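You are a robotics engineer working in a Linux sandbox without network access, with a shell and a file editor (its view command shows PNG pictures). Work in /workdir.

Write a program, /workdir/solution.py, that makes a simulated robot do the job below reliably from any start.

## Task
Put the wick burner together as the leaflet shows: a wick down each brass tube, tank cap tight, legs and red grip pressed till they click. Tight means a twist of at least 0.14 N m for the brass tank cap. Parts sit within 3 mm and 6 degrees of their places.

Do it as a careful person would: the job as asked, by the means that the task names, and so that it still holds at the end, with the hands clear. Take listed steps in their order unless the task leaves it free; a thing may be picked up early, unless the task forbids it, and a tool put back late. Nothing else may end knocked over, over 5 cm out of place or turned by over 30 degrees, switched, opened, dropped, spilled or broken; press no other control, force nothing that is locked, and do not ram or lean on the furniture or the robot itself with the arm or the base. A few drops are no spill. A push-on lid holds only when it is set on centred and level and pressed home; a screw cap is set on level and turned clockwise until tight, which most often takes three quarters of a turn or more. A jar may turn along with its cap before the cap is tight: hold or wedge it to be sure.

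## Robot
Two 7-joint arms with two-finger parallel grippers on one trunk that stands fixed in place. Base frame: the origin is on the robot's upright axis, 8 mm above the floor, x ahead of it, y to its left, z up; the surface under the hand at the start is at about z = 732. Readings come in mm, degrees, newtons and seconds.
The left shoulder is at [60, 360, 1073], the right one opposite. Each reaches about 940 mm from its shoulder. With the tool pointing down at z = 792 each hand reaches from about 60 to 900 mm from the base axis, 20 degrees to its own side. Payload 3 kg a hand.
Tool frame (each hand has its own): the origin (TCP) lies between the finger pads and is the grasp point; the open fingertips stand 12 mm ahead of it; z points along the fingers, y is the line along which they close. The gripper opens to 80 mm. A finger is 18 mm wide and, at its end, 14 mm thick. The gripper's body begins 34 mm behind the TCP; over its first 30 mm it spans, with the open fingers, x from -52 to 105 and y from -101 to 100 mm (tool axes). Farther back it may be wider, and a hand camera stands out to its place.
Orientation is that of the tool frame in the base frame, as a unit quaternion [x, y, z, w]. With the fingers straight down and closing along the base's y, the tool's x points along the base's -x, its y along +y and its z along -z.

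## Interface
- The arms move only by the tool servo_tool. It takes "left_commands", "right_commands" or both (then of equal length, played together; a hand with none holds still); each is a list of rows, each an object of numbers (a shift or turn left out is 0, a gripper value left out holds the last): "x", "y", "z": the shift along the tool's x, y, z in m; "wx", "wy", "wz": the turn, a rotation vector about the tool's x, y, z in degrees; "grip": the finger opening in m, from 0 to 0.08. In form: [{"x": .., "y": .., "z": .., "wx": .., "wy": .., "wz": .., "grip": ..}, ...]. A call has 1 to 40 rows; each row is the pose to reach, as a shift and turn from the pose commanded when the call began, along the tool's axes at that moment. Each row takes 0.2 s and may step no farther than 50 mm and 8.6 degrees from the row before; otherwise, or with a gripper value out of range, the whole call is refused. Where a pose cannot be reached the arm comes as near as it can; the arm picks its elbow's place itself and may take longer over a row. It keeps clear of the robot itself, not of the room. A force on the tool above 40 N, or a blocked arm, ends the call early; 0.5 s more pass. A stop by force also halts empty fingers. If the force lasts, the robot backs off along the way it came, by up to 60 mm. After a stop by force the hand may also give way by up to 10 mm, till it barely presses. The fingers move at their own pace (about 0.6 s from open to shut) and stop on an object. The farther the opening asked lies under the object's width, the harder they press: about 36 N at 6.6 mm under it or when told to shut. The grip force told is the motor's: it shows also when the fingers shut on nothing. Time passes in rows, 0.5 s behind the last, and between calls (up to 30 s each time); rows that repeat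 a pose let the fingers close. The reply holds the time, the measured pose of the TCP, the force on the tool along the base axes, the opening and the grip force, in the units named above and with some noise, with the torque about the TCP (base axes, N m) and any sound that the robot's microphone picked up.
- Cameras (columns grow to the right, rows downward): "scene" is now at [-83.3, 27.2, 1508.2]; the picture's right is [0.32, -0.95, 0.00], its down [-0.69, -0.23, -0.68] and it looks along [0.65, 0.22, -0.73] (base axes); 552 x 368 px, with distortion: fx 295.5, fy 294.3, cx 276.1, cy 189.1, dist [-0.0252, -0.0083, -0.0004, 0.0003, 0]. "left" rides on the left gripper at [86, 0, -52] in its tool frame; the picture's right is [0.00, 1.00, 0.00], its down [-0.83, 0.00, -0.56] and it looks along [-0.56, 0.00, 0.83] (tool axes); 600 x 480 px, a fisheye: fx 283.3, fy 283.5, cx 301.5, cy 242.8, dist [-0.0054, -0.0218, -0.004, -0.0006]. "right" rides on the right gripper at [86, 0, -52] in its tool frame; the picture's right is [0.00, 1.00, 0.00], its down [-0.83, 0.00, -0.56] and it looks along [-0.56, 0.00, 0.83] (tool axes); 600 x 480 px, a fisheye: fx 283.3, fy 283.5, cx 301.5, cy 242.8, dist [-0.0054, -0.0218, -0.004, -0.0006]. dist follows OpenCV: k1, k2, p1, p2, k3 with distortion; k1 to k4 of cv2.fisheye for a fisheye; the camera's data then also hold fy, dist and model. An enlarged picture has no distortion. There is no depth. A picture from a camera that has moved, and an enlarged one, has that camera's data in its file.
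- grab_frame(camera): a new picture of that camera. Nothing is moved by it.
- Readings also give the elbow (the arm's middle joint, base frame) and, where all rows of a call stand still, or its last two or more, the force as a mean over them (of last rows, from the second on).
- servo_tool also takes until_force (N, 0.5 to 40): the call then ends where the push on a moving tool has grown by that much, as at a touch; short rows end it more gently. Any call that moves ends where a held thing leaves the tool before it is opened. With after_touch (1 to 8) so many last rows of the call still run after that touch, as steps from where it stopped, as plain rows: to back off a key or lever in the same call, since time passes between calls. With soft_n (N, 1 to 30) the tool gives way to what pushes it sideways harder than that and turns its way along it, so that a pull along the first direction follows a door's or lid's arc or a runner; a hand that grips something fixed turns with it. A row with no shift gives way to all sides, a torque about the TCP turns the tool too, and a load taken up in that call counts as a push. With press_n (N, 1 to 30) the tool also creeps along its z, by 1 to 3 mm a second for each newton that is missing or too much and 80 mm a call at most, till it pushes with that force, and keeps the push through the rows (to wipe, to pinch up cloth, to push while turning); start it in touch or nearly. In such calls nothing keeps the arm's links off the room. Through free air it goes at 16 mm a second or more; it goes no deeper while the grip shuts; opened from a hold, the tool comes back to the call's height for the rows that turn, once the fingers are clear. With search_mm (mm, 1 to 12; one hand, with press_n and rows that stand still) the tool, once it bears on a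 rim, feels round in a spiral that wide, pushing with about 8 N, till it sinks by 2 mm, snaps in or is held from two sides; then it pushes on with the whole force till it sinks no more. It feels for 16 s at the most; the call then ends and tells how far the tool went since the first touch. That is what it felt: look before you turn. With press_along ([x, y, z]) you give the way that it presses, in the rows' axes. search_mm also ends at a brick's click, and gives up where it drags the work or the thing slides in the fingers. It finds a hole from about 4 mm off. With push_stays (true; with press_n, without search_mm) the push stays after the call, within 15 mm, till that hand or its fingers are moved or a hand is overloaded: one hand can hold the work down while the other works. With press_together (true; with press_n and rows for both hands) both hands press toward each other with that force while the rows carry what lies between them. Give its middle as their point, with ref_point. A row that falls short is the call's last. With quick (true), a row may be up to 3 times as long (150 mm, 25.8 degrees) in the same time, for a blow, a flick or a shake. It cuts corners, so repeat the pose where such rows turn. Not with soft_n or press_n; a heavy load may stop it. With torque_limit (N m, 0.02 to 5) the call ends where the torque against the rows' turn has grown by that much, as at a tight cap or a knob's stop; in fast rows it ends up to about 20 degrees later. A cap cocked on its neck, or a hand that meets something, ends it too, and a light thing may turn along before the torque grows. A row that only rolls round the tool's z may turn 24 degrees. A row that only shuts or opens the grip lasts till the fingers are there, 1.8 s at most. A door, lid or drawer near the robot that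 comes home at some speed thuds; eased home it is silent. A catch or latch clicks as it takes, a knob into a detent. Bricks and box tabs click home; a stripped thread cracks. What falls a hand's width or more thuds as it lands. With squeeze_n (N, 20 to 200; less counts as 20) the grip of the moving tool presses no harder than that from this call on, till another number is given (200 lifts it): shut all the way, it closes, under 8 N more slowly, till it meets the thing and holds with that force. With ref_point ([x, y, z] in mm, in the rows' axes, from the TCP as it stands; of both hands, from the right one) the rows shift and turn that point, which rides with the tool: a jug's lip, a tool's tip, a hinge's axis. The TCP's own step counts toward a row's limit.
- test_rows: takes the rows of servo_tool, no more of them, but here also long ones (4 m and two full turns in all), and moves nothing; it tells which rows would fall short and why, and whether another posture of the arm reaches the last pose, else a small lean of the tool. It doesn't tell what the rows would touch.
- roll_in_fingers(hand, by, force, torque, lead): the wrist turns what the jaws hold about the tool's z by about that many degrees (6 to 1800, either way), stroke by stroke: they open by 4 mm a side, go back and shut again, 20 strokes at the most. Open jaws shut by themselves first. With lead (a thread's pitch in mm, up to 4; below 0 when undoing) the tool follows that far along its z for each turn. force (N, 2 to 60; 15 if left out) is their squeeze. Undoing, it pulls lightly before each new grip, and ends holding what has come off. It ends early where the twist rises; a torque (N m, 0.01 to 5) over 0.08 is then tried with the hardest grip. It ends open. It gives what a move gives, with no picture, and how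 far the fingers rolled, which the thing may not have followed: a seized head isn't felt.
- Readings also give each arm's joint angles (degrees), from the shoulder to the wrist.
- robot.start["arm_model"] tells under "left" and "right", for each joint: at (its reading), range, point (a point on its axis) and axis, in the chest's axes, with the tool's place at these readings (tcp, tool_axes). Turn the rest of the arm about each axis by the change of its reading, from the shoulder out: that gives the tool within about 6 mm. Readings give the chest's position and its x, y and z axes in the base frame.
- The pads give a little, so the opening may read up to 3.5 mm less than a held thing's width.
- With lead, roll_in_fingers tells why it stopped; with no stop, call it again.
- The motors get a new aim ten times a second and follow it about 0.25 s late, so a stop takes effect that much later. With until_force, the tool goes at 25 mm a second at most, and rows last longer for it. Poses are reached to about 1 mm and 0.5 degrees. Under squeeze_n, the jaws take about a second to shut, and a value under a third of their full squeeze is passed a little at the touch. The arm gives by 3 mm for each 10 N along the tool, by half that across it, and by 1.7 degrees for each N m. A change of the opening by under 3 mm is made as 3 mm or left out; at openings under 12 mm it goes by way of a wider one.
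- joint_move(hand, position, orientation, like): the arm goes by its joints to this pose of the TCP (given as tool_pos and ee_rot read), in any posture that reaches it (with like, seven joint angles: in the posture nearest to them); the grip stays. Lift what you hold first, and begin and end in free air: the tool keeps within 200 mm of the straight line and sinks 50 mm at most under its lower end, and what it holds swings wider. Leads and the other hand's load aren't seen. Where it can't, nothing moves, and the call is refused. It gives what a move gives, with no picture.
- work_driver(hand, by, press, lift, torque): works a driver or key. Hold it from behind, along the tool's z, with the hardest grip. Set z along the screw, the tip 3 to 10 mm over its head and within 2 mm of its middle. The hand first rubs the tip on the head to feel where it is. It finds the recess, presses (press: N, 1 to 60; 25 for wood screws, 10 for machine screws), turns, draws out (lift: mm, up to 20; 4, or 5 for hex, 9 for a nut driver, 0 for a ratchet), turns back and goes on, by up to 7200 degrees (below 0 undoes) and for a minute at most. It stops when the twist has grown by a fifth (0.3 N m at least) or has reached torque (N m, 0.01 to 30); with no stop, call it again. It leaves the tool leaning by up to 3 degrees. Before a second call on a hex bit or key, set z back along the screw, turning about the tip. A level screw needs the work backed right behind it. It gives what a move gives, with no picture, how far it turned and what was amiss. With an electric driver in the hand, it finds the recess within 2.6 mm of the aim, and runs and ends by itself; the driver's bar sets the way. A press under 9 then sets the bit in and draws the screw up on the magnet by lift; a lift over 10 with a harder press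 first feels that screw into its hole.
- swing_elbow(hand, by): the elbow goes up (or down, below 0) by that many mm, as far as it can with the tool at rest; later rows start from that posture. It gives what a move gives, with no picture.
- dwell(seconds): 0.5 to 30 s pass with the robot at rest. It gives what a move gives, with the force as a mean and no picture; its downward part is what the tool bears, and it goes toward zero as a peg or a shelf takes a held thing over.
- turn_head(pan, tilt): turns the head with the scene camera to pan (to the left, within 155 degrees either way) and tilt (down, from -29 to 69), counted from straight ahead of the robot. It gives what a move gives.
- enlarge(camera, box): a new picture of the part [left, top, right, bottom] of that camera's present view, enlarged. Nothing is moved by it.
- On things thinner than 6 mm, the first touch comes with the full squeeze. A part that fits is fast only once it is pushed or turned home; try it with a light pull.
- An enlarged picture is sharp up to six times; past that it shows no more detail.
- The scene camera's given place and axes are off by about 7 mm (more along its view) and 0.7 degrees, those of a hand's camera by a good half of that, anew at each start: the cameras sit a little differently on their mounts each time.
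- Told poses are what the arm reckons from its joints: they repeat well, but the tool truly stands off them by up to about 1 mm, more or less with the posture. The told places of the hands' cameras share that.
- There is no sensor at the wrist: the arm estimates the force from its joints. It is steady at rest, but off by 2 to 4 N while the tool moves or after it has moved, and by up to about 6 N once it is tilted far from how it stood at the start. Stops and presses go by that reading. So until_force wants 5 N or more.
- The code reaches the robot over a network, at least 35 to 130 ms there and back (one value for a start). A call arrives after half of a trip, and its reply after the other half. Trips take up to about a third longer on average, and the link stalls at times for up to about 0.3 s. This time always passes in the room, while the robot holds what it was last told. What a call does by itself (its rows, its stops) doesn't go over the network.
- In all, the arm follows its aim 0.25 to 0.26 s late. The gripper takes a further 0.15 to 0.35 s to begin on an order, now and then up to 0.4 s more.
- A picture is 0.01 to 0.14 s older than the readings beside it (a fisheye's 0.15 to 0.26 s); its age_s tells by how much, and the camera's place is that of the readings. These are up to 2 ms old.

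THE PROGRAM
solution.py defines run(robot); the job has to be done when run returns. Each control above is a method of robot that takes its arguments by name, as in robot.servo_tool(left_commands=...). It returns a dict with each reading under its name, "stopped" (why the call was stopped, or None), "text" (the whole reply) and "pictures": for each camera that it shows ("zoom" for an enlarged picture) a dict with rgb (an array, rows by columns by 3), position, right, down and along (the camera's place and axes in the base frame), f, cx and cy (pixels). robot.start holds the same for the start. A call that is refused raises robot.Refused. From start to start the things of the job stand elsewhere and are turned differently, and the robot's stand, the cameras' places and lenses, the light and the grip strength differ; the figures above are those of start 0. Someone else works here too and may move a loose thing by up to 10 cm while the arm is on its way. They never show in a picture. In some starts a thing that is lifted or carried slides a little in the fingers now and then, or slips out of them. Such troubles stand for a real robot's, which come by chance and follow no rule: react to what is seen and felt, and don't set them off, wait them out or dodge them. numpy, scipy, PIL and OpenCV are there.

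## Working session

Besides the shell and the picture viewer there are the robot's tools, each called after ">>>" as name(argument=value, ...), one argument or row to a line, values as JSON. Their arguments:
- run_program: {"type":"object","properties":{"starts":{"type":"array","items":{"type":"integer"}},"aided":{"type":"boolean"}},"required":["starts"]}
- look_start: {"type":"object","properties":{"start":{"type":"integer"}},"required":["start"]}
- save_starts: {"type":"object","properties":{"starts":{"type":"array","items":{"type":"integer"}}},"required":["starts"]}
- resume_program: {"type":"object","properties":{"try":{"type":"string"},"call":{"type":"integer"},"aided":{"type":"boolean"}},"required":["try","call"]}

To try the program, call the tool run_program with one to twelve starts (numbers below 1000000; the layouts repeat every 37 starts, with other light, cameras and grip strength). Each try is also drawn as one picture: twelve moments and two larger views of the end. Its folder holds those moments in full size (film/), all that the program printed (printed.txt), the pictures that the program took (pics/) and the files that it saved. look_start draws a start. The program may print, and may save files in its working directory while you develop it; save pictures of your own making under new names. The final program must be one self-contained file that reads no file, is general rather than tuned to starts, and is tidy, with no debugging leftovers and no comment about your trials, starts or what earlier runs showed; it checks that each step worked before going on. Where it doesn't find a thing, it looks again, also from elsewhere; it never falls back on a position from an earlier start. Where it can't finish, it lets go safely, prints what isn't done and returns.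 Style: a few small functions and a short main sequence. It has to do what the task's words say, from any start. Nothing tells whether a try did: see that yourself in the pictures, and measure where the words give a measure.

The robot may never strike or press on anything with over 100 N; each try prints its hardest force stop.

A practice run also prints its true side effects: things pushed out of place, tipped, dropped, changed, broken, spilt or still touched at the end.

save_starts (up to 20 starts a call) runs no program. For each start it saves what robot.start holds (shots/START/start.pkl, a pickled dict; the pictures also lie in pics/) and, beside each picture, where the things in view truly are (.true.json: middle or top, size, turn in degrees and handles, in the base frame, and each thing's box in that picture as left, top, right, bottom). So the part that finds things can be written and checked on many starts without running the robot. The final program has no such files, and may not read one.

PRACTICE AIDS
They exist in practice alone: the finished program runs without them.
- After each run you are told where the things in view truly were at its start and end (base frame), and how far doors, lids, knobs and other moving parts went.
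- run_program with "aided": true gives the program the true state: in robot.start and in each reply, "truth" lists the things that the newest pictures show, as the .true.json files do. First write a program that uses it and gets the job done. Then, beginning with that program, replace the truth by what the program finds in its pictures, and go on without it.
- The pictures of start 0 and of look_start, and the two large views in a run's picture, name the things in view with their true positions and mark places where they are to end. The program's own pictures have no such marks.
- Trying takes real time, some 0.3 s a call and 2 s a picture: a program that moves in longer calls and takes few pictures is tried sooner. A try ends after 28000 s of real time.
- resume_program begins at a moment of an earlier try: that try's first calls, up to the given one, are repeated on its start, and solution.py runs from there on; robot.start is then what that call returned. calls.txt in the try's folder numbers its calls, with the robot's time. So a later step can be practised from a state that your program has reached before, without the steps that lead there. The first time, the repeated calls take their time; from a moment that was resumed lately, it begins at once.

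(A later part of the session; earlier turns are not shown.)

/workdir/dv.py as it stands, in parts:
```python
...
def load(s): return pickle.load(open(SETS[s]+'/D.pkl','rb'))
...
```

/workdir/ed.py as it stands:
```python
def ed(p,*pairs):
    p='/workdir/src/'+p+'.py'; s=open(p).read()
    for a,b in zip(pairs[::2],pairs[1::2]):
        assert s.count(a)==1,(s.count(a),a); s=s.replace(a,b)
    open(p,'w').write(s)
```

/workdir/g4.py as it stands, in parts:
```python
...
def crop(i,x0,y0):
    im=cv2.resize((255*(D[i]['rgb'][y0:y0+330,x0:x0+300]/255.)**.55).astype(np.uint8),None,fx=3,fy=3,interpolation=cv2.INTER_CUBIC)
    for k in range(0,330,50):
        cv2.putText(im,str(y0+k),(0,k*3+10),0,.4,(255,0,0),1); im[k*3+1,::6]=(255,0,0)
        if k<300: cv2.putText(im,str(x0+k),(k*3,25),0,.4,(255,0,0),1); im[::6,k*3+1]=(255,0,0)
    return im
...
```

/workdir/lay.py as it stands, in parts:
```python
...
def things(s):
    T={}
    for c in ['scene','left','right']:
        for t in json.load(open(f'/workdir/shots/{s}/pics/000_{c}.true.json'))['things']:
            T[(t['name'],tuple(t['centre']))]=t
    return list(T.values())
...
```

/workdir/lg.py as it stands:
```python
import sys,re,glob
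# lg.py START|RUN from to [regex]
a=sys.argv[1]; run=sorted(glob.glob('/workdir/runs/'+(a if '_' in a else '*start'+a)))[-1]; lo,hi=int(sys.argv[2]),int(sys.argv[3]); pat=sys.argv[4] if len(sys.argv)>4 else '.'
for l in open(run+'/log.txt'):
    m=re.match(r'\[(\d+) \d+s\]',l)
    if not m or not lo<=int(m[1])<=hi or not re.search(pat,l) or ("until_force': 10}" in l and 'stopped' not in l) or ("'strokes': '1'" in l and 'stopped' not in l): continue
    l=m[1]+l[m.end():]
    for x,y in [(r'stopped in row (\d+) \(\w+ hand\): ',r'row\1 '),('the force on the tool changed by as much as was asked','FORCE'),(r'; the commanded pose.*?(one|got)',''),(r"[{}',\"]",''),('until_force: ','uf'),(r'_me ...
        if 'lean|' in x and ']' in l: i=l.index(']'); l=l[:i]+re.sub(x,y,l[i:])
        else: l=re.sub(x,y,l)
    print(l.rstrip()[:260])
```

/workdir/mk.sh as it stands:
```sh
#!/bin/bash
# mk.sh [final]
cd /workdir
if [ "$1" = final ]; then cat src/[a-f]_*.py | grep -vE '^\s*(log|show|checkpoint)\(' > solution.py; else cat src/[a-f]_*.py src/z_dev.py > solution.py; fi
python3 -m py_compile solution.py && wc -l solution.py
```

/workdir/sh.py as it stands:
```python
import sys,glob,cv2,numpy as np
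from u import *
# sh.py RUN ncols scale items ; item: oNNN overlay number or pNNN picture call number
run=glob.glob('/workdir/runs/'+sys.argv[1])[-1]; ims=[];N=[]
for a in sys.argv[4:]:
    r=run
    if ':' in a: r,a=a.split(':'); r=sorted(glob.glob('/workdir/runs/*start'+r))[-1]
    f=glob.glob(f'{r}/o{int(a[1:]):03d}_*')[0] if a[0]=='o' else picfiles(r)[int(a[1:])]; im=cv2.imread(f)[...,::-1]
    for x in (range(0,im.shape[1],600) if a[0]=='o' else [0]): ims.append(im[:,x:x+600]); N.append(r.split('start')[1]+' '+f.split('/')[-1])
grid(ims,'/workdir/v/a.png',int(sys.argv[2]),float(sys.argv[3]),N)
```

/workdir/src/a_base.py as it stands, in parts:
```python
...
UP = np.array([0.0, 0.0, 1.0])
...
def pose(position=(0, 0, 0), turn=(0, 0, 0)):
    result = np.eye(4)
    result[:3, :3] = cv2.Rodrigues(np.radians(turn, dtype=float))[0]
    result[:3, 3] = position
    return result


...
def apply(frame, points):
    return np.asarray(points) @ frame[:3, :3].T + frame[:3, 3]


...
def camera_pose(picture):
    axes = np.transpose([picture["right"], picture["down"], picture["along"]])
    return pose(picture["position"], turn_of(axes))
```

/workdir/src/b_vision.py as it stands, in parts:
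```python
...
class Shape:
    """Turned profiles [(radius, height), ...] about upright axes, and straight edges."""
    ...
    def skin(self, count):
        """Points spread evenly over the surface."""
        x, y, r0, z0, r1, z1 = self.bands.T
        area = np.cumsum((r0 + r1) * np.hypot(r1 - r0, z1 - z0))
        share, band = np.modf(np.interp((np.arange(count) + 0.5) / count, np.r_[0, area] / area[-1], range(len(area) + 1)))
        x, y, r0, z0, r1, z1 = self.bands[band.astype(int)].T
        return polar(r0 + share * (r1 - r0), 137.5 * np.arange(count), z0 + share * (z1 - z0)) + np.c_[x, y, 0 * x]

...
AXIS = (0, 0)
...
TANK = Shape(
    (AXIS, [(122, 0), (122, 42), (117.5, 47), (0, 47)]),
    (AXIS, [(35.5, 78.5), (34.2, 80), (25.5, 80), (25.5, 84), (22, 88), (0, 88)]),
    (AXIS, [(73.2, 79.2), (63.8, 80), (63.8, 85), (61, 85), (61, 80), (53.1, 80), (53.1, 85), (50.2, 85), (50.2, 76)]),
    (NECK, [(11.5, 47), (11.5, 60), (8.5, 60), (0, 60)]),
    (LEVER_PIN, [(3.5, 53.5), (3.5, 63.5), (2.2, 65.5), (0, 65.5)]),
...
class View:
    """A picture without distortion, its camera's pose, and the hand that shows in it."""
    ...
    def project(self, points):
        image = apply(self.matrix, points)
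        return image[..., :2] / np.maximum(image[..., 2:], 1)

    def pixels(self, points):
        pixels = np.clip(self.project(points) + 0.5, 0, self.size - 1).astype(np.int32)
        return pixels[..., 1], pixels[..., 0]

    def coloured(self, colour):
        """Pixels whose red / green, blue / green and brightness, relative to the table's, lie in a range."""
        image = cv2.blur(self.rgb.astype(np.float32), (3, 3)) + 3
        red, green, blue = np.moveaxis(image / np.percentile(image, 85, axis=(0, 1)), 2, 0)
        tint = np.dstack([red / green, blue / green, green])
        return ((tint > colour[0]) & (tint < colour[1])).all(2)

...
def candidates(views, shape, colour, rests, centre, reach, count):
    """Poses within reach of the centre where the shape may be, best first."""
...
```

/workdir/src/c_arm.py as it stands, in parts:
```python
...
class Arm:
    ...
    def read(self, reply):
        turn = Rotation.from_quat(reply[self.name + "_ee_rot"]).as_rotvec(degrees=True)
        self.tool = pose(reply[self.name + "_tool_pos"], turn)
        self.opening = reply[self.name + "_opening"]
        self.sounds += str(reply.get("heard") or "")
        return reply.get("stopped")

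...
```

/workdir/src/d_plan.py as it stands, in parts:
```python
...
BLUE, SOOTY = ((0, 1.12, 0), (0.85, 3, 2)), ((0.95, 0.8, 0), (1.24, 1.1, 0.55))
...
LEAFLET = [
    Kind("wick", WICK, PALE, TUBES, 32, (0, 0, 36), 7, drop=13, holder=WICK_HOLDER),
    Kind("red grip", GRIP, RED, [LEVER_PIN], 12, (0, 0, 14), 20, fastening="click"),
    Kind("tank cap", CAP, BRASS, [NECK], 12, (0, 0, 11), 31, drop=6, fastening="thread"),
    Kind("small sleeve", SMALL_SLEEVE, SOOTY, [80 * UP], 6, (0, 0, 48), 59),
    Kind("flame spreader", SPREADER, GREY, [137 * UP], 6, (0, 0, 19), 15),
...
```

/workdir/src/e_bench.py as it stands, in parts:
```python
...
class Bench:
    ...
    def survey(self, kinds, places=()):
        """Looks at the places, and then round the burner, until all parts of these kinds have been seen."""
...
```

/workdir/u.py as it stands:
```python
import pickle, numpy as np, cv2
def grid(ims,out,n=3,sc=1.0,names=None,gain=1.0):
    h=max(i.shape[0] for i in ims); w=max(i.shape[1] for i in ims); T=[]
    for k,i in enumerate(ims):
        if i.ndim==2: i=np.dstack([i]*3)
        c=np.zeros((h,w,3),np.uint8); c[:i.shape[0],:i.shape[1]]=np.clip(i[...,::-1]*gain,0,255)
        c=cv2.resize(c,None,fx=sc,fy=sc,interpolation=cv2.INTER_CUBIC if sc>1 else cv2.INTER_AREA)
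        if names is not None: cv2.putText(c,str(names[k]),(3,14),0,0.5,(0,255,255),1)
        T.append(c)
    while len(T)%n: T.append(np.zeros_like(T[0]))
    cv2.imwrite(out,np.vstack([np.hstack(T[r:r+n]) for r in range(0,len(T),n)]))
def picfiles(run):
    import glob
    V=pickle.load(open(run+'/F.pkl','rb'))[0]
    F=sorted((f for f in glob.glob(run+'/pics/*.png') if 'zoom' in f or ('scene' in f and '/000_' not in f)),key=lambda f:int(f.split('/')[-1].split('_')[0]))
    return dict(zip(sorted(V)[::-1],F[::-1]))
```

View /workdir/v/a.png

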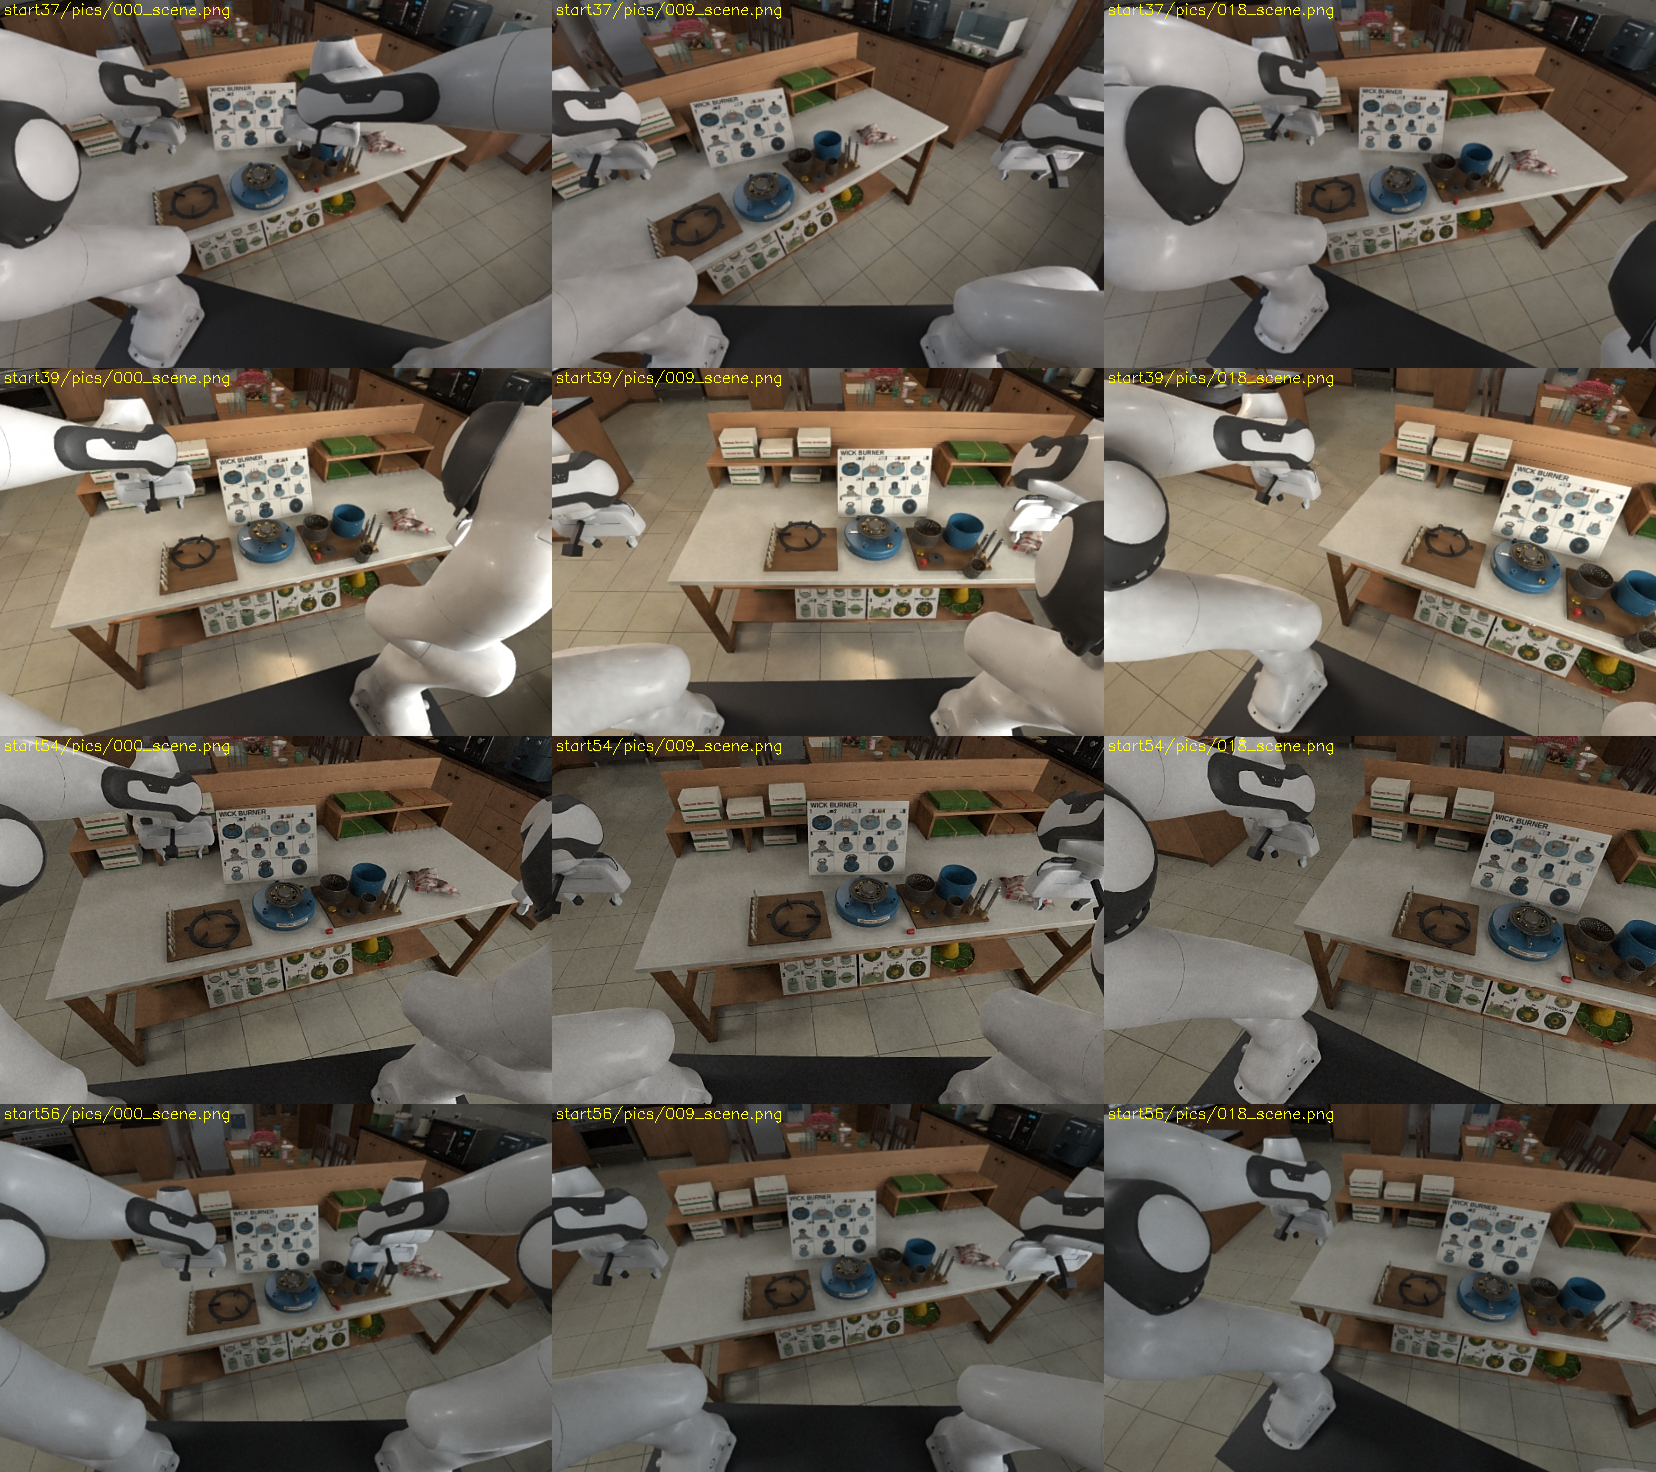

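```bash
cd /workdir && cat lay.py dv.py | head -60; cat > t7.py <<'E'
import glob,json,sys
exec(''.join(open(f).read() for f in sorted(glob.glob('src/[a-f]_*.py'))))
from lay import things
def pic(f):
    d=json.load(open(f[:-4]+'.json')); d['rgb']=cv2.imread(f)[...,::-1].copy(); return d
body=Shape((AXIS,[(122,0),(122,42),(117.5,47),(90,47)]))
fs=sorted(glob.glob('runs/015_start*/pics/*scene.png'))
for f in fs:
    s=int(f.split('start')[1].split('/')[0]); p=pic(f)
    v=View(p,camera_pose(p))
    g=candidates([v],body,BLUE,[pose(740*UP)],(700,0),600,1)
    print(s,f[-13:-10],[x[:2,3].round() for x in g],[round(v.coloured(BLUE)[v.pixels(apply(x,body.skin(200)))].mean(),2) for x in g],end=' | ')
E
python3 t7.py
```

```text
import json,pickle,numpy as np
def things(s):
    T={}
    for c in ['scene','left','right']:
        for t in json.load(open(f'/workdir/shots/{s}/pics/000_{c}.true.json'))['things']:
            T[(t['name'],tuple(t['centre']))]=t
    return list(T.values())
def start(s): return pickle.load(open(f'/workdir/shots/{s}/start.pkl','rb'))
import pickle,glob,time,sys
exec(open('/workdir/src/a_base.py').read()+open('/workdir/src/b_vision.py').read())
from u import grid
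from lay import things
np.set_printoptions(suppress=True,precision=2,linewidth=200)
SETS={int(p.split('start')[1]):p for p in sorted(glob.glob('/workdir/runs/01[12]_start*'))}
def load(s): return pickle.load(open(SETS[s]+'/D.pkl','rb'))
def overlay(v,items,sc=1,gain=1.4,others=()):
    im=np.clip(cv2.resize(v.rgb,None,fx=sc,fy=sc,interpolation=cv2.INTER_CUBIC)*gain,0,255).astype(np.uint8)
    for sh,fr in items:
        _,*t=Outline([v],sh,fr,others,2000).parts[0]; s=v.distances[(t[1],*v.pixels(t[0]))]<1+.2*t[2]
        for u,k in zip((v.project(t[0])+.5)*sc-.5,s): cv2.circle(im,(int(round(u[0])),int(round(u[1]))),1,(0,255,0) if k>.5 else (255,0,255),-1)
    return im
NAMES={'cotton wick':WICK,'small pierced sleeve':SMALL_SLEEVE,'large pierced sleeve':LARGE_SLEEVE,'burner jacket':JACKET,'flame spreader':SPREADER,'pan ring':PAN_RING,'burner leg':LEG}
def sideviews(s):
    M,TK=pickle.load(open('/workdir/M3.pkl','rb')); D=load(s)
    return {h:[View(d,camera_pose(d)@M[s,h],d['tool']) for d in D if d['name']=='side' and d['hand']==h] for h in('left','right')},TK[s,'right']
37 000 [array([568., 268.])] [np.float64(0.39)] | 37 009 [array([584., 272.])] [np.float64(0.45)] | 37 018 [array([580., 268.])] [np.float64(0.44)] | 37 027 [array([592., 256.])] [np.float64(0.45)] | 39 000 [array([ 744., -188.])] [np.float64(0.46)] | 39 009 [array([ 740., -184.])] [np.float64(0.46)] | 39 018 [array([ 756., -176.])] [np.float64(0.44)] | 39 027 [array([ 736., -184.])] [np.float64(0.48)] | 46 000 [array([ 700., -300.])] [np.float64(0.59)] | 46 009 [array([ 696., -296.])] [np.float64(0.56)] | 51 000 [array([ 752., -340.])] [np.float64(0.44)] | 51 009 [array([ 756., -340.])] [np.float64(0.51)] | 54 000 [array([ 752., -148.])] [np.float64(0.48)] | 54 009 [array([ 752., -152.])] [np.float64(0.54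)] | 54 018 [array([ 740., -148.])] [np.float64(0.45)] | 54 027 [array([ 756., -156.])] [np.float64(0.55)] | 55 000 [array([ 656., -392.])] [np.float64(0.68)] | 55 009 [array([ 664., -396.])] [np.float64(0.64)] | 56 000 [array([724., -84.])] [np.float64(0.41)] | 56 009 [array([724., -84.])] [np.float64(0.44)] | 56 018 [array([728., -80.])] [np.float64(0.49)] | 56 027 [array([720., -92.])] [np.float64(0.48)] | 64 000 [array([ 800., -160.])] [np.float64(0.62)] | 64 009 [array([ 800., -160.])] [np.float64(0.68)] | 
```

```bash
cd /workdir && cat >> t7.py <<'E'
print()
from u import grid
ims=[]
for f in [f for f in fs if '009' in f]:
    p=pic(f); v=View(p,camera_pose(p)); g=candidates([v],body,BLUE,[pose(740*UP)],(700,0),600,1)[0]
    image = cv2.blur(v.rgb.astype(np.float32), (3, 3)) + 3
    ref=np.percentile(image, 85, axis=(0, 1)); r,gr,b=np.moveaxis(image/ref,2,0)
    px=v.pixels(apply(g,body.skin(400)))
    print(f[9:16],ref.round(),'r/g',np.percentile((r/gr)[px],[10,30,50,70,90]).round(2),'b/g',np.percentile((b/gr)[px],[10,30,50,70,90]).round(2))
    c=v.project(g[:3,3]).astype(int); crop=lambda a:a[c[1]-45:c[1]+35,c[0]-50:c[0]+110]
    ims+=[crop(v.rgb),crop(v.coloured(BLUE)*255)]
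grid(ims,'v/a.png',4,2.2)
E
python3 t7.py | tail -8
```

```text
start37 [148. 139. 134.] r/g [0.61 0.73 0.86 0.92 0.96] b/g [1.   1.05 1.11 1.21 1.3 ]
start39 [189. 176. 159.] r/g [0.59 0.7  0.86 0.93 0.99] b/g [0.97 1.04 1.12 1.24 1.34]
start46 [142. 136. 125.] r/g [0.56 0.73 0.83 0.9  0.98] b/g [1.01 1.1  1.18 1.26 1.38]
start51 [144. 141. 132.] r/g [0.59 0.67 0.84 0.91 0.99] b/g [0.99 1.09 1.14 1.27 1.33]
start54 [137. 131. 122.] r/g [0.57 0.65 0.82 0.9  1.01] b/g [0.95 1.09 1.17 1.28 1.34]
start55 [177. 168. 157.] r/g [0.56 0.64 0.77 0.89 0.99] b/g [0.98 1.08 1.2  1.28 1.33]
start56 [122. 122. 119.] r/g [0.59 0.69 0.86 0.91 0.99] b/g [0.96 1.05 1.11 1.23 1.3 ]
start64 [152. 136. 123.] r/g [0.51 0.62 0.73 0.82 0.94] b/g [0.97 1.11 1.21 1.28 1.36]
```

View /workdir/v/a.png

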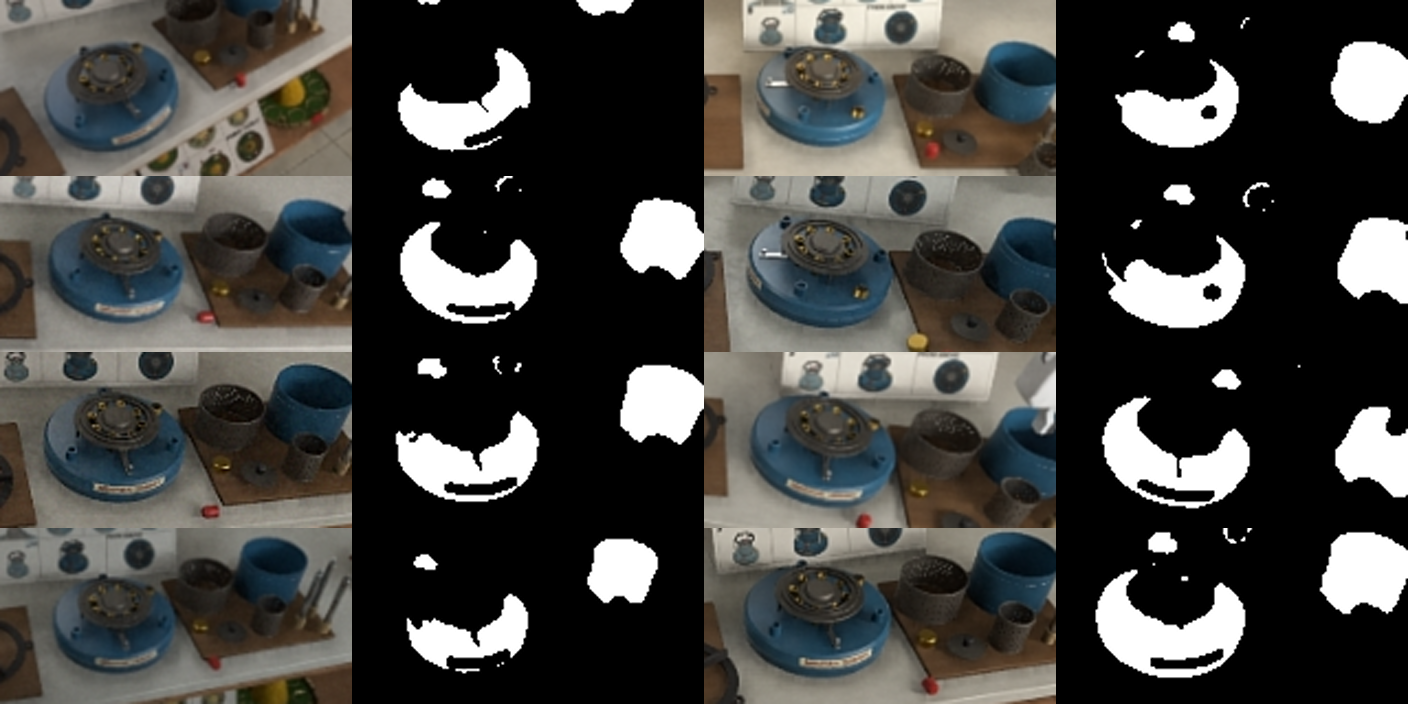

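```bash
cd /workdir && cat > t7.py <<'E'
import glob,json,sys
exec(''.join(open(f).read() for f in sorted(glob.glob('src/[a-f]_*.py'))))
from lay import things
def pic(f):
    d=json.load(open(f[:-4]+'.json')); d['rgb']=cv2.imread(f)[...,::-1].copy(); return d
body=Shape((AXIS,[(122,0),(122,42),(117.5,47),(90,47)]))
COL=((0,1.05,0),(0.93,3,2))
print({t['name'] for t in things(0)})
for f in sorted(glob.glob('shots/*/pics/000_scene.png')):
    s=int(f.split('/')[1]); p=pic(f)
    v=View(p,camera_pose(p))
    g=candidates([v],body,COL,[pose(740*UP)],(700,0),600,1)
    t=[t for t in things(s) if 'tank' in t['name'] and 'cap' not in t['name']][0]['centre']
    print(s,[int(norm(x[:2,3]-t[:2])) for x in g],['%.2f'%v.coloured(COL)[v.pixels(apply(x,body.skin(200)))].mean() for x in g],end=' | ')
E
python3 t7.py
```

```text
{'burner jacket', 'wick burner tank', 'pan ring', 'small pierced sleeve', 'large pierced sleeve', 'burner leg', 'cotton wick', 'flame spreader'}
0 [3] ['0.78'] | 1 [19] ['0.72'] | 10 [19] ['0.70'] | 11 [12] ['0.76'] | 12 [18] ['0.65'] | 13 [7] ['0.66'] | 14 [10] ['0.75'] | 15 [12] ['0.84'] | 16 [11] ['0.69'] | 17 [6] ['0.70'] | 18 [7] ['0.81'] | 19 [9] ['0.72'] | 2 [10] ['0.68'] | 20 [15] ['0.66'] | 21 [12] ['0.72'] | 22 [15] ['0.73'] | 23 [13] ['0.69'] | 24 [18] ['0.68'] | 25 [23] ['0.69'] | 26 [14] ['0.75'] | 27 [3] ['0.73'] | 28 [6] ['0.67'] | 29 [7] ['0.79'] | 3 [11] ['0.56'] | 30 [5] ['0.71'] | 31 [11] ['0.75'] | 32 [30] ['0.79'] | 33 [21] ['0.74'] | 34 [18] ['0.82'] | 35 [17] ['0.51'] | 36 [18] ['0.73'] | 4 [10] ['0.68'] | 5 [7] ['0.76'] | 6 [9] ['0.69'] | 7 [15] ['0.67'] | 8 [5] ['0.75'] | 9 [18] ['0.71'] | 
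```

```bash
cd /workdir && python3 - <<'E'
from ed import ed
ed('f_job','bench.survey()','bench.survey(LEAFLET)')
ed('d_plan','BROWN = ((1.18, 0.6, 0.15), (1.55, 0.87, 0.65))','BROWN, BLUISH = ((1.18, 0.6, 0.15), (1.55, 0.87, 0.65)), ((0, 1.05, 0), (0.93, 3, 2))')
ed('e_bench','body, head, posts = Shape(*TANK.profiles[:1]), Shape','head, posts = Shape','body, BLUE, [pose','TANK_RIM, BLUISH, [pose')
ed('b_vision','WICK = Shape(','TANK_RIM = Shape((AXIS, [(122, 0), (122, 42), (117.5, 47), (90, 47)]))\nWICK = Shape(')
E
./mk.sh
```

```text
1041 solution.py
```

>>> run_program(
  starts=[39,51,46],
)

```text
start 39: the program ran to its end; ended at 305 s after 133 calls; force stops 0; side effects: none; picture: runs/016_start39/film.png
truly, at the start (base frame, mm): wick burner tank middle [740.0, -202.0, 779.0], turned -177.0 degrees; cotton wick middle [591.0, 218.0, 770.0], turned -1.0 degrees; cotton wick middle [621.0, 218.0, 770.0], turned -1.0 degrees; cotton wick middle [651.0, 217.0, 770.0], turned -1.0 degrees; cotton wick middle [681.0, 217.0, 770.0], turned -1.0 degrees; cotton wick middle [711.0, 217.0, 770.0], turned -1.0 degrees; cotton wick middle [741.0, 216.0, 770.0], turned -1.0 degrees; cotton wick middle [771.0, 216.0, 770.0], turned -1.0 degrees; cotton wick middle [801.0, 215.0, 770.0], turned -1.0 degrees; small pierced sleeve middle [539.0, -554.0, 773.0], turned -15.0 degrees; large pierced sleeve middle [738.0, -426.0, 777.0], turned 179.0 degrees; burner jacket middle [734.0, -576.0, 789.0], turned 179.0 degrees; flame spreader middle [613.0, -439.0, 759.0], turned 179.0 degrees; pan ring middle [763.0, 97.0, 757.0], turned -179.0 degrees; burner leg middle [580.0, -629.0, 823.0], turned 179.0 degrees; burner leg middle [630.0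, -629.0, 823.0], turned 179.0 degrees
truly, at the end (base frame, mm): wick burner tank middle [740.0, -202.0, 779.0], turned -177.0 degrees; cotton wick middle [781.0, -216.0, 809.0], turned -37.0 degrees; cotton wick middle [759.0, -242.0, 808.0], turned 7.0 degrees; cotton wick middle [785.0, -221.0, 824.0], turned -102.0 degrees; cotton wick middle [761.0, -241.0, 858.0], turned -19.0 degrees; cotton wick middle [711.0, 217.0, 770.0], turned -1.0 degrees; cotton wick middle [741.0, 216.0, 770.0], turned -1.0 degrees; cotton wick middle [771.0, 216.0, 770.0], turned -1.0 degrees; cotton wick middle [801.0, 215.0, 770.0], turned -1.0 degrees; small pierced sleeve middle [539.0, -554.0, 773.0], turned -15.0 degrees; large pierced sleeve middle [738.0, -426.0, 777.0], turned 179.0 degrees; burner jacket middle [734.0, -576.0, 789.0], turned 179.0 degrees; flame spreader middle [613.0, -439.0, 759.0], turned 179.0 degrees; pan ring middle [763.0, 97.0, 757.0], turned -179.0 degrees; burner leg middle [580.0, -629.0, 823.0], turned 179.0 degrees; burner leg middle [630.0, -629.0, 823.0], turned 179.0 degrees
80 SETBACK the wick does not sit right
99 SETBACK stopped in row 4 (right hand): the force on the tool changed by as much as was asked; the commanded pose now lies on the row's line, as far along as the tool got
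129 SETBACK stopped in row 4 (right hand): the force on the tool changed by as much as was asked; the commanded pose now lies on the row's line, as far along as the tool got
Stopped: stopped in row 4 (right hand): the force on the tool changed by as much as was asked; the commanded pose now lies on the row's line, as far along as the tool got. Not done: wick, red grip, tank cap, small sleeve, flame spreader, large sleeve, jacket, leg, pan ring.

start 51: the program ran to its end; ended at 335 s after 154 calls; force stops 0; side effects: none; picture: runs/016_start51/film.png
truly, at the start (base frame, mm): wick burner tank middle [730.0, -334.0, 794.0], turned 178.0 degrees; cotton wick middle [582.0, 104.0, 785.0], turned -3.0 degrees; cotton wick middle [612.0, 103.0, 785.0], turned -3.0 degrees; cotton wick middle [642.0, 101.0, 785.0], turned -3.0 degrees; cotton wick middle [672.0, 99.0, 785.0], turned -3.0 degrees; cotton wick middle [702.0, 97.0, 785.0], turned -3.0 degrees; cotton wick middle [732.0, 96.0, 785.0], turned -3.0 degrees; cotton wick middle [762.0, 94.0, 785.0], turned -3.0 degrees; cotton wick middle [792.0, 92.0, 785.0], turned -3.0 degrees; small pierced sleeve middle [597.0, -632.0, 792.0], turned 178.0 degrees; large pierced sleeve middle [720.0, -546.0, 792.0], turned 178.0 degrees; burner jacket middle [713.0, -696.0, 804.0], turned 178.0 degrees; flame spreader middle [595.0, -557.0, 773.0], turned 178.0 degrees; pan ring middle [751.0, -70.0, 772.0], turned -163.0 degrees; burner leg middle [557.0, -745.0, 837.0], turned 178.0 degrees; burner leg middle [607.0, -747.0, 837.0], turned 178.0 degrees
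truly, at the end (base frame, mm): wick burner tank middle [730.0, -334.0, 794.0], turned 178.0 degrees; cotton wick middle [771.0, -319.0, 823.0], turned -30.0 degrees; cotton wick middle [745.0, -374.0, 823.0], turned -44.0 degrees; cotton wick middle [769.0, -352.0, 823.0], turned -44.0 degrees; cotton wick middle [746.0, -373.0, 873.0], turned 45.0 degrees; cotton wick middle [701.0, 97.0, 785.0], turned -3.0 degrees; cotton wick middle [731.0, 95.0, 785.0], turned -3.0 degrees; cotton wick middle [761.0, 94.0, 785.0], turned -3.0 degrees; cotton wick middle [791.0, 92.0, 785.0], turned -3.0 degrees; small pierced sleeve middle [597.0, -632.0, 792.0], turned 178.0 degrees; large pierced sleeve middle [720.0, -546.0, 792.0], turned 178.0 degrees; burner jacket middle [713.0, -696.0, 804.0], turned 178.0 degrees; flame spreader middle [595.0, -557.0, 773.0], turned 178.0 degrees; pan ring middle [751.0, -71.0, 772.0], turned -163.0 degrees; burner leg middle [557.0, -745.0, 837.0], turned 178.0 degrees; burner leg middle [607.0, -747.0, 837.0], turned 178.0 degrees
78 SETBACK the wick does not sit right
128 SETBACK stopped in row 4 (right hand): the force on the tool changed by as much as was asked; the commanded pose now lies on the row's line, as far along as the tool got
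150 SETBACK stopped in row 4 (right hand): the force on the tool changed by as much as was asked; the commanded pose now lies on the row's line, as far along as the tool got
Stopped: stopped in row 4 (right hand): the force on the tool changed by as much as was asked; the commanded pose now lies on the row's line, as far along as the tool got. Not done: wick, red grip, tank cap, small sleeve, flame spreader, large sleeve, jacket, leg, pan ring.

start 46: the program ran to its end; ended at 494 s after 249 calls; force stops 0; side effects: none; picture: runs/016_start46/film.png
truly, at the start (base frame, mm): wick burner tank middle [705.0, -309.0, 776.0], turned -88.0 degrees; cotton wick middle [582.0, 115.0, 767.0], turned -3.0 degrees; cotton wick middle [612.0, 114.0, 767.0], turned -3.0 degrees; cotton wick middle [642.0, 112.0, 767.0], turned -3.0 degrees; cotton wick middle [672.0, 111.0, 767.0], turned -3.0 degrees; cotton wick middle [702.0, 109.0, 767.0], turned -3.0 degrees; cotton wick middle [732.0, 108.0, 767.0], turned -3.0 degrees; cotton wick middle [762.0, 106.0, 767.0], turned -3.0 degrees; cotton wick middle [792.0, 105.0, 767.0], turned -3.0 degrees; small pierced sleeve middle [626.0, -625.0, 774.0], turned 180.0 degrees; large pierced sleeve middle [746.0, -535.0, 774.0], turned 180.0 degrees; burner jacket middle [744.0, -685.0, 786.0], turned 180.0 degrees; flame spreader middle [621.0, -550.0, 756.0], turned 180.0 degrees; pan ring middle [679.0, -56.0, 754.0], turned 177.0 degrees; burner leg middle [591.0, -740.0, 820.0], turned 180.0 degrees; burner leg middle [641.0, -740.0, 820.0], turned 180.0 degrees
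truly, at the end (base frame, mm): wick burner tank middle [705.0, -309.0, 776.0], turned -88.0 degrees; cotton wick middle [744.0, -290.0, 805.0], turned -38.0 degrees; cotton wick middle [745.0, -324.0, 805.0], turned -36.0 degrees; cotton wick middle [723.0, -347.0, 805.0], turned -41.0 degrees; cotton wick middle [720.0, -268.0, 805.0], turned 57.0 degrees; cotton wick middle [687.0, -270.0, 805.0], turned -21.0 degrees; cotton wick middle [691.0, -348.0, 805.0], turned -24.0 degrees; cotton wick middle [687.0, -281.0, 816.0], turned -78.0 degrees; cotton wick middle [665.0, -294.0, 805.0], turned -28.0 degrees; small pierced sleeve middle [626.0, -625.0, 774.0], turned 180.0 degrees; large pierced sleeve middle [746.0, -535.0, 774.0], turned 180.0 degrees; burner jacket middle [744.0, -685.0, 786.0], turned 180.0 degrees; flame spreader middle [621.0, -550.0, 756.0], turned 180.0 degrees; pan ring middle [679.0, -56.0, 754.0], turned 177.0 degrees; burner leg middle [591.0, -740.0, 820.0], turned 180.0 degrees; burner leg middle [641.0, -740.0, 820.0], turned 180.0 degrees
197 SETBACK the wick does not sit right
237 SETBACK the wick is not where it should be
247 SETBACK the wick is not where it should be
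Stopped: the wick is not where it should be. Not done: wick, red grip, tank cap, small sleeve, flame spreader, large sleeve, jacket, leg, pan ring.
```

```bash
cd /workdir && python3 lg.py 39 40 85; python3 lg.py 51 0 80 'CONF'; python3 lg.py 46 0 200 'CONF'
```

```text
40 o006 r8 [0.37 0.83] [591.2 218.2 745.0] lean 0.1 d [1.0 -1.1 0.5] rot [-0.3 0.1 -0.7]
42 r t122 uf7 [591.0 217.0 789.4] F [0.9 1.0 -0.5] op 16.4
43 r t124 squeeze_n: 200 [591.0 217.5 790.2] F [1.1 1.5 1.4] op 6.3 [30.2 63.4 25.3 68.9 -31.2 43.9 13.4]
47 o007_hold r3 [0.82] [781.6 -216.4 921.3] lean 0.5 d [0.5 0.1 0.7] rot [0.1 -0.5 0.]
48 o008 r122 [0.69] [740.5 -202.0 735.2] lean 0.0 d [-0.1 0.8 0.3] rot [0. 0. 0.0]
50 o009_hold r3 [0.81] [780.0 -216.3 827.7] lean 0.9 d [-0.5 -0.0 0.3] rot [-0.1 0.9 0.0]
50 o010 r122 [0.68 0.76] [740.3 -201.7 735.6] lean 0.0 d [-0.2 0.3 0.4] rot [0. 0. -0.0]
52 r t144 uf7 [779.7 -217.0 838.7] F [-0.2 0.9 1.1] op 6.3
52 height 11.0 lateral [-0.03 -0.78]
57 o011 r122 [0.73 0.75] [740.5 -201.3 736.3] lean 0.0 d [0.2 0.3 0.7] rot [0. 0. 0.]
57 o012 r3 [0.80 0.68] [783.1 -216.1 784.5] lean 2.4 d [2.0 -0.3 0.2] rot [-1.0 -2.1 -1.4]
57 CONFIRM wick [1.12 0.1 0.18] 2.4
57 DONE wick 7
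57 plan wick cost 8.2 hop 6.5+1.7 right (-10 8)
61 o013 r8 [0.84] [620.7 218.5 743.7] lean 0.1 d [-0.4 -0.1 -0.2] rot [0.0 0.0 -0.6]
63 o014 r8 [0.55 0.76] [620.3 217.5 746.2] lean 0.1 d [-0.3 -0.9 2.4] rot [0.1 -0.0 0.2]
65 r t163 uf7 [619.4 216.8 790.2] F [0.7 1.0 1.5] op 16.4
66 r t165 squeeze_n: 200 [619.4 216.8 790.2] F [0.6 1.1 1.5] op 6.3 [31.3 67.4 24.4 60.4 -30.7 47.4 17.8]
70 o015_hold r3 [0.89] [760.2 -239.7 918.0] lean 1.4 d [0.5 0.6 -0.3] rot [1.0 -0.8 0.0]
71 o016 r122 [0.64] [740.7 -201.0 735.4] lean 0.0 d [0.1 0.2 -0.9] rot [0. 0. -0.2]
73 o017_hold-slid r3 [0.93] [762.0 -237.9 824.2] lean 5.0 d [2.4 2. -2.7] rot [3.3 -3.7 -0.0]
73 o018 r122 [0.64 0.78] [740.6 -201.3 734.8] lean 0.0 d [-0.0 -0.3 -0.6] rot [0. 0. 0.4]
75 r t183 uf7 [759.9 -239.7 840.8] F [0.5 1.6 0.8] op 6.3
75 height 10.7 lateral [0.93 0.81]
80 o019 r122 [0.74 0.54] [740.7 -200.7 736.4] lean 0.0 d [0.0 0.6 1.5] rot [0. 0. -0.]
80 o020 r3 [0.81 0.65] [759.4 -240.2 787.5] lean 3.7 d [0.1 -0.7 3.0] rot [2.3 -2.8 0.7]
80 CONFIRM wick [-1.07 -1.76 3.01] 3.7
80 SETBACK the wick does not sit right
84 o021_inspect r3 [0.67 0.55] [760.6 -240.0 788.0] lean 3.7
84 plan wick cost 12.1 hop 6.9+5.3 right (-20 8)
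55 CONFIRM wick [-0.06 0.27 0.96] 0.8
78 CONFIRM wick [3.07 0.54 -2.88] 2.0
59 CONFIRM wick [0.7 0.82 1.75] 3.8
82 CONFIRM wick [0.59 -0.54 -0.05] 1.9
105 CONFIRM wick [1.19 0.22 -0.44] 1.9
128 CONFIRM wick [2.14 0.24 -0.21] 4.8
151 CONFIRM wick [0.55 -0.8 0.05] 2.5
174 CONFIRM wick [0.68 0.25 0.81] 2.4
197 CONFIRM wick [1.03 -2.96 -7.62] 1.4
```

```bash
cd /workdir && python3 lg.py 51 66 78; python3 lg.py 46 185 197
```

```text
68 o015_hold r3 [0.86] [745.1 -374.8 937.0] lean 1.9 d [-0.4 -1.0 -0.3] rot [-1.5 0.3 -0.1]
69 o016 r122 [0.65] [730.6 -333.9 750.3] lean 0.0 d [0.0 -0.6 -0.0] rot [0. 0. -0.1]
71 o017_hold r3 [0.77] [745.7 -373.5 843.5] lean 1.0 d [-0.3 -0.0 0.6] rot [-0.1 1.0 -0.1]
71 o018 r122 [0.59 0.77] [729.8 -333.6 750.0] lean 0.0 d [-0.7 0.3 -0.2] rot [0. 0. -0.0]
73 r t178 uf7 [745.1 -373.8 853.2] F [0.7 -0.5 2.1] op 6.5
73 height 11.1 lateral [0.57 0.27]
78 o019 r122 [0.64 0.74] [730.8 -332.9 750.2] lean 0.0 d [0.9 0.7 0.2] rot [0. 0. 0.0]
78 o020 r3 [0.55 0.60] [749.7 -372.4 795.4] lean 2.0 d [3.9 0.7 -2.8] rot [0.5 -1.9 -0.3]
78 CONFIRM wick [3.07 0.54 -2.88] 2.0
78 SETBACK the wick does not sit right
187 o056_hold r3 [0.84] [665.4 -293.9 918.3] lean 0.6 d [0.2 -0.1 -0.7] rot [-0.2 -0.5 -0.1]
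188 o057 r122 [0.65] [706.0 -308.9 732.2] lean 0.0 d [0.9 -0.4 -0.3] rot [0. 0. -0.1]
190 o058_hold-slid r3 [0.85] [674.8 -293.2 820.1] lean 13.8 d [8.7 0.4 -5.1] rot [0.8 -13.8 -0.5]
190 o059 r122 [0.62 0.71] [705.7 -308.7 732.4] lean 0.0 d [-0.3 0.2 0.2] rot [0. 0. 0.0]
192 r t379 uf7 [668.0 -294.2 856.4] F [0.0 3.9 -2.0] op 6.3 stopped: row10 FORCE
192 height 25.1 lateral [1.17 -0.46]
197 o060 r122 [0.73 0.75] [705.8 -308.3 732.2] lean 0.0 d [0.1 0.4 -0.2] rot [0. 0. -0.1]
197 o061 r3 [0.40 0.30] [665.9 -296.3 772.6] lean 1.4 d [0.4 -3.0 -7.6] rot [-0.1 1.3 -0.6]
197 CONFIRM wick [1.03 -2.96 -7.62] 1.4
197 SETBACK the wick does not sit right
```

```bash
cd /workdir && python3 sh.py 016_start46 4 0.75 o56 o58 o61 51:o20 39:o17 39:o15
```

```text
(no output)
```

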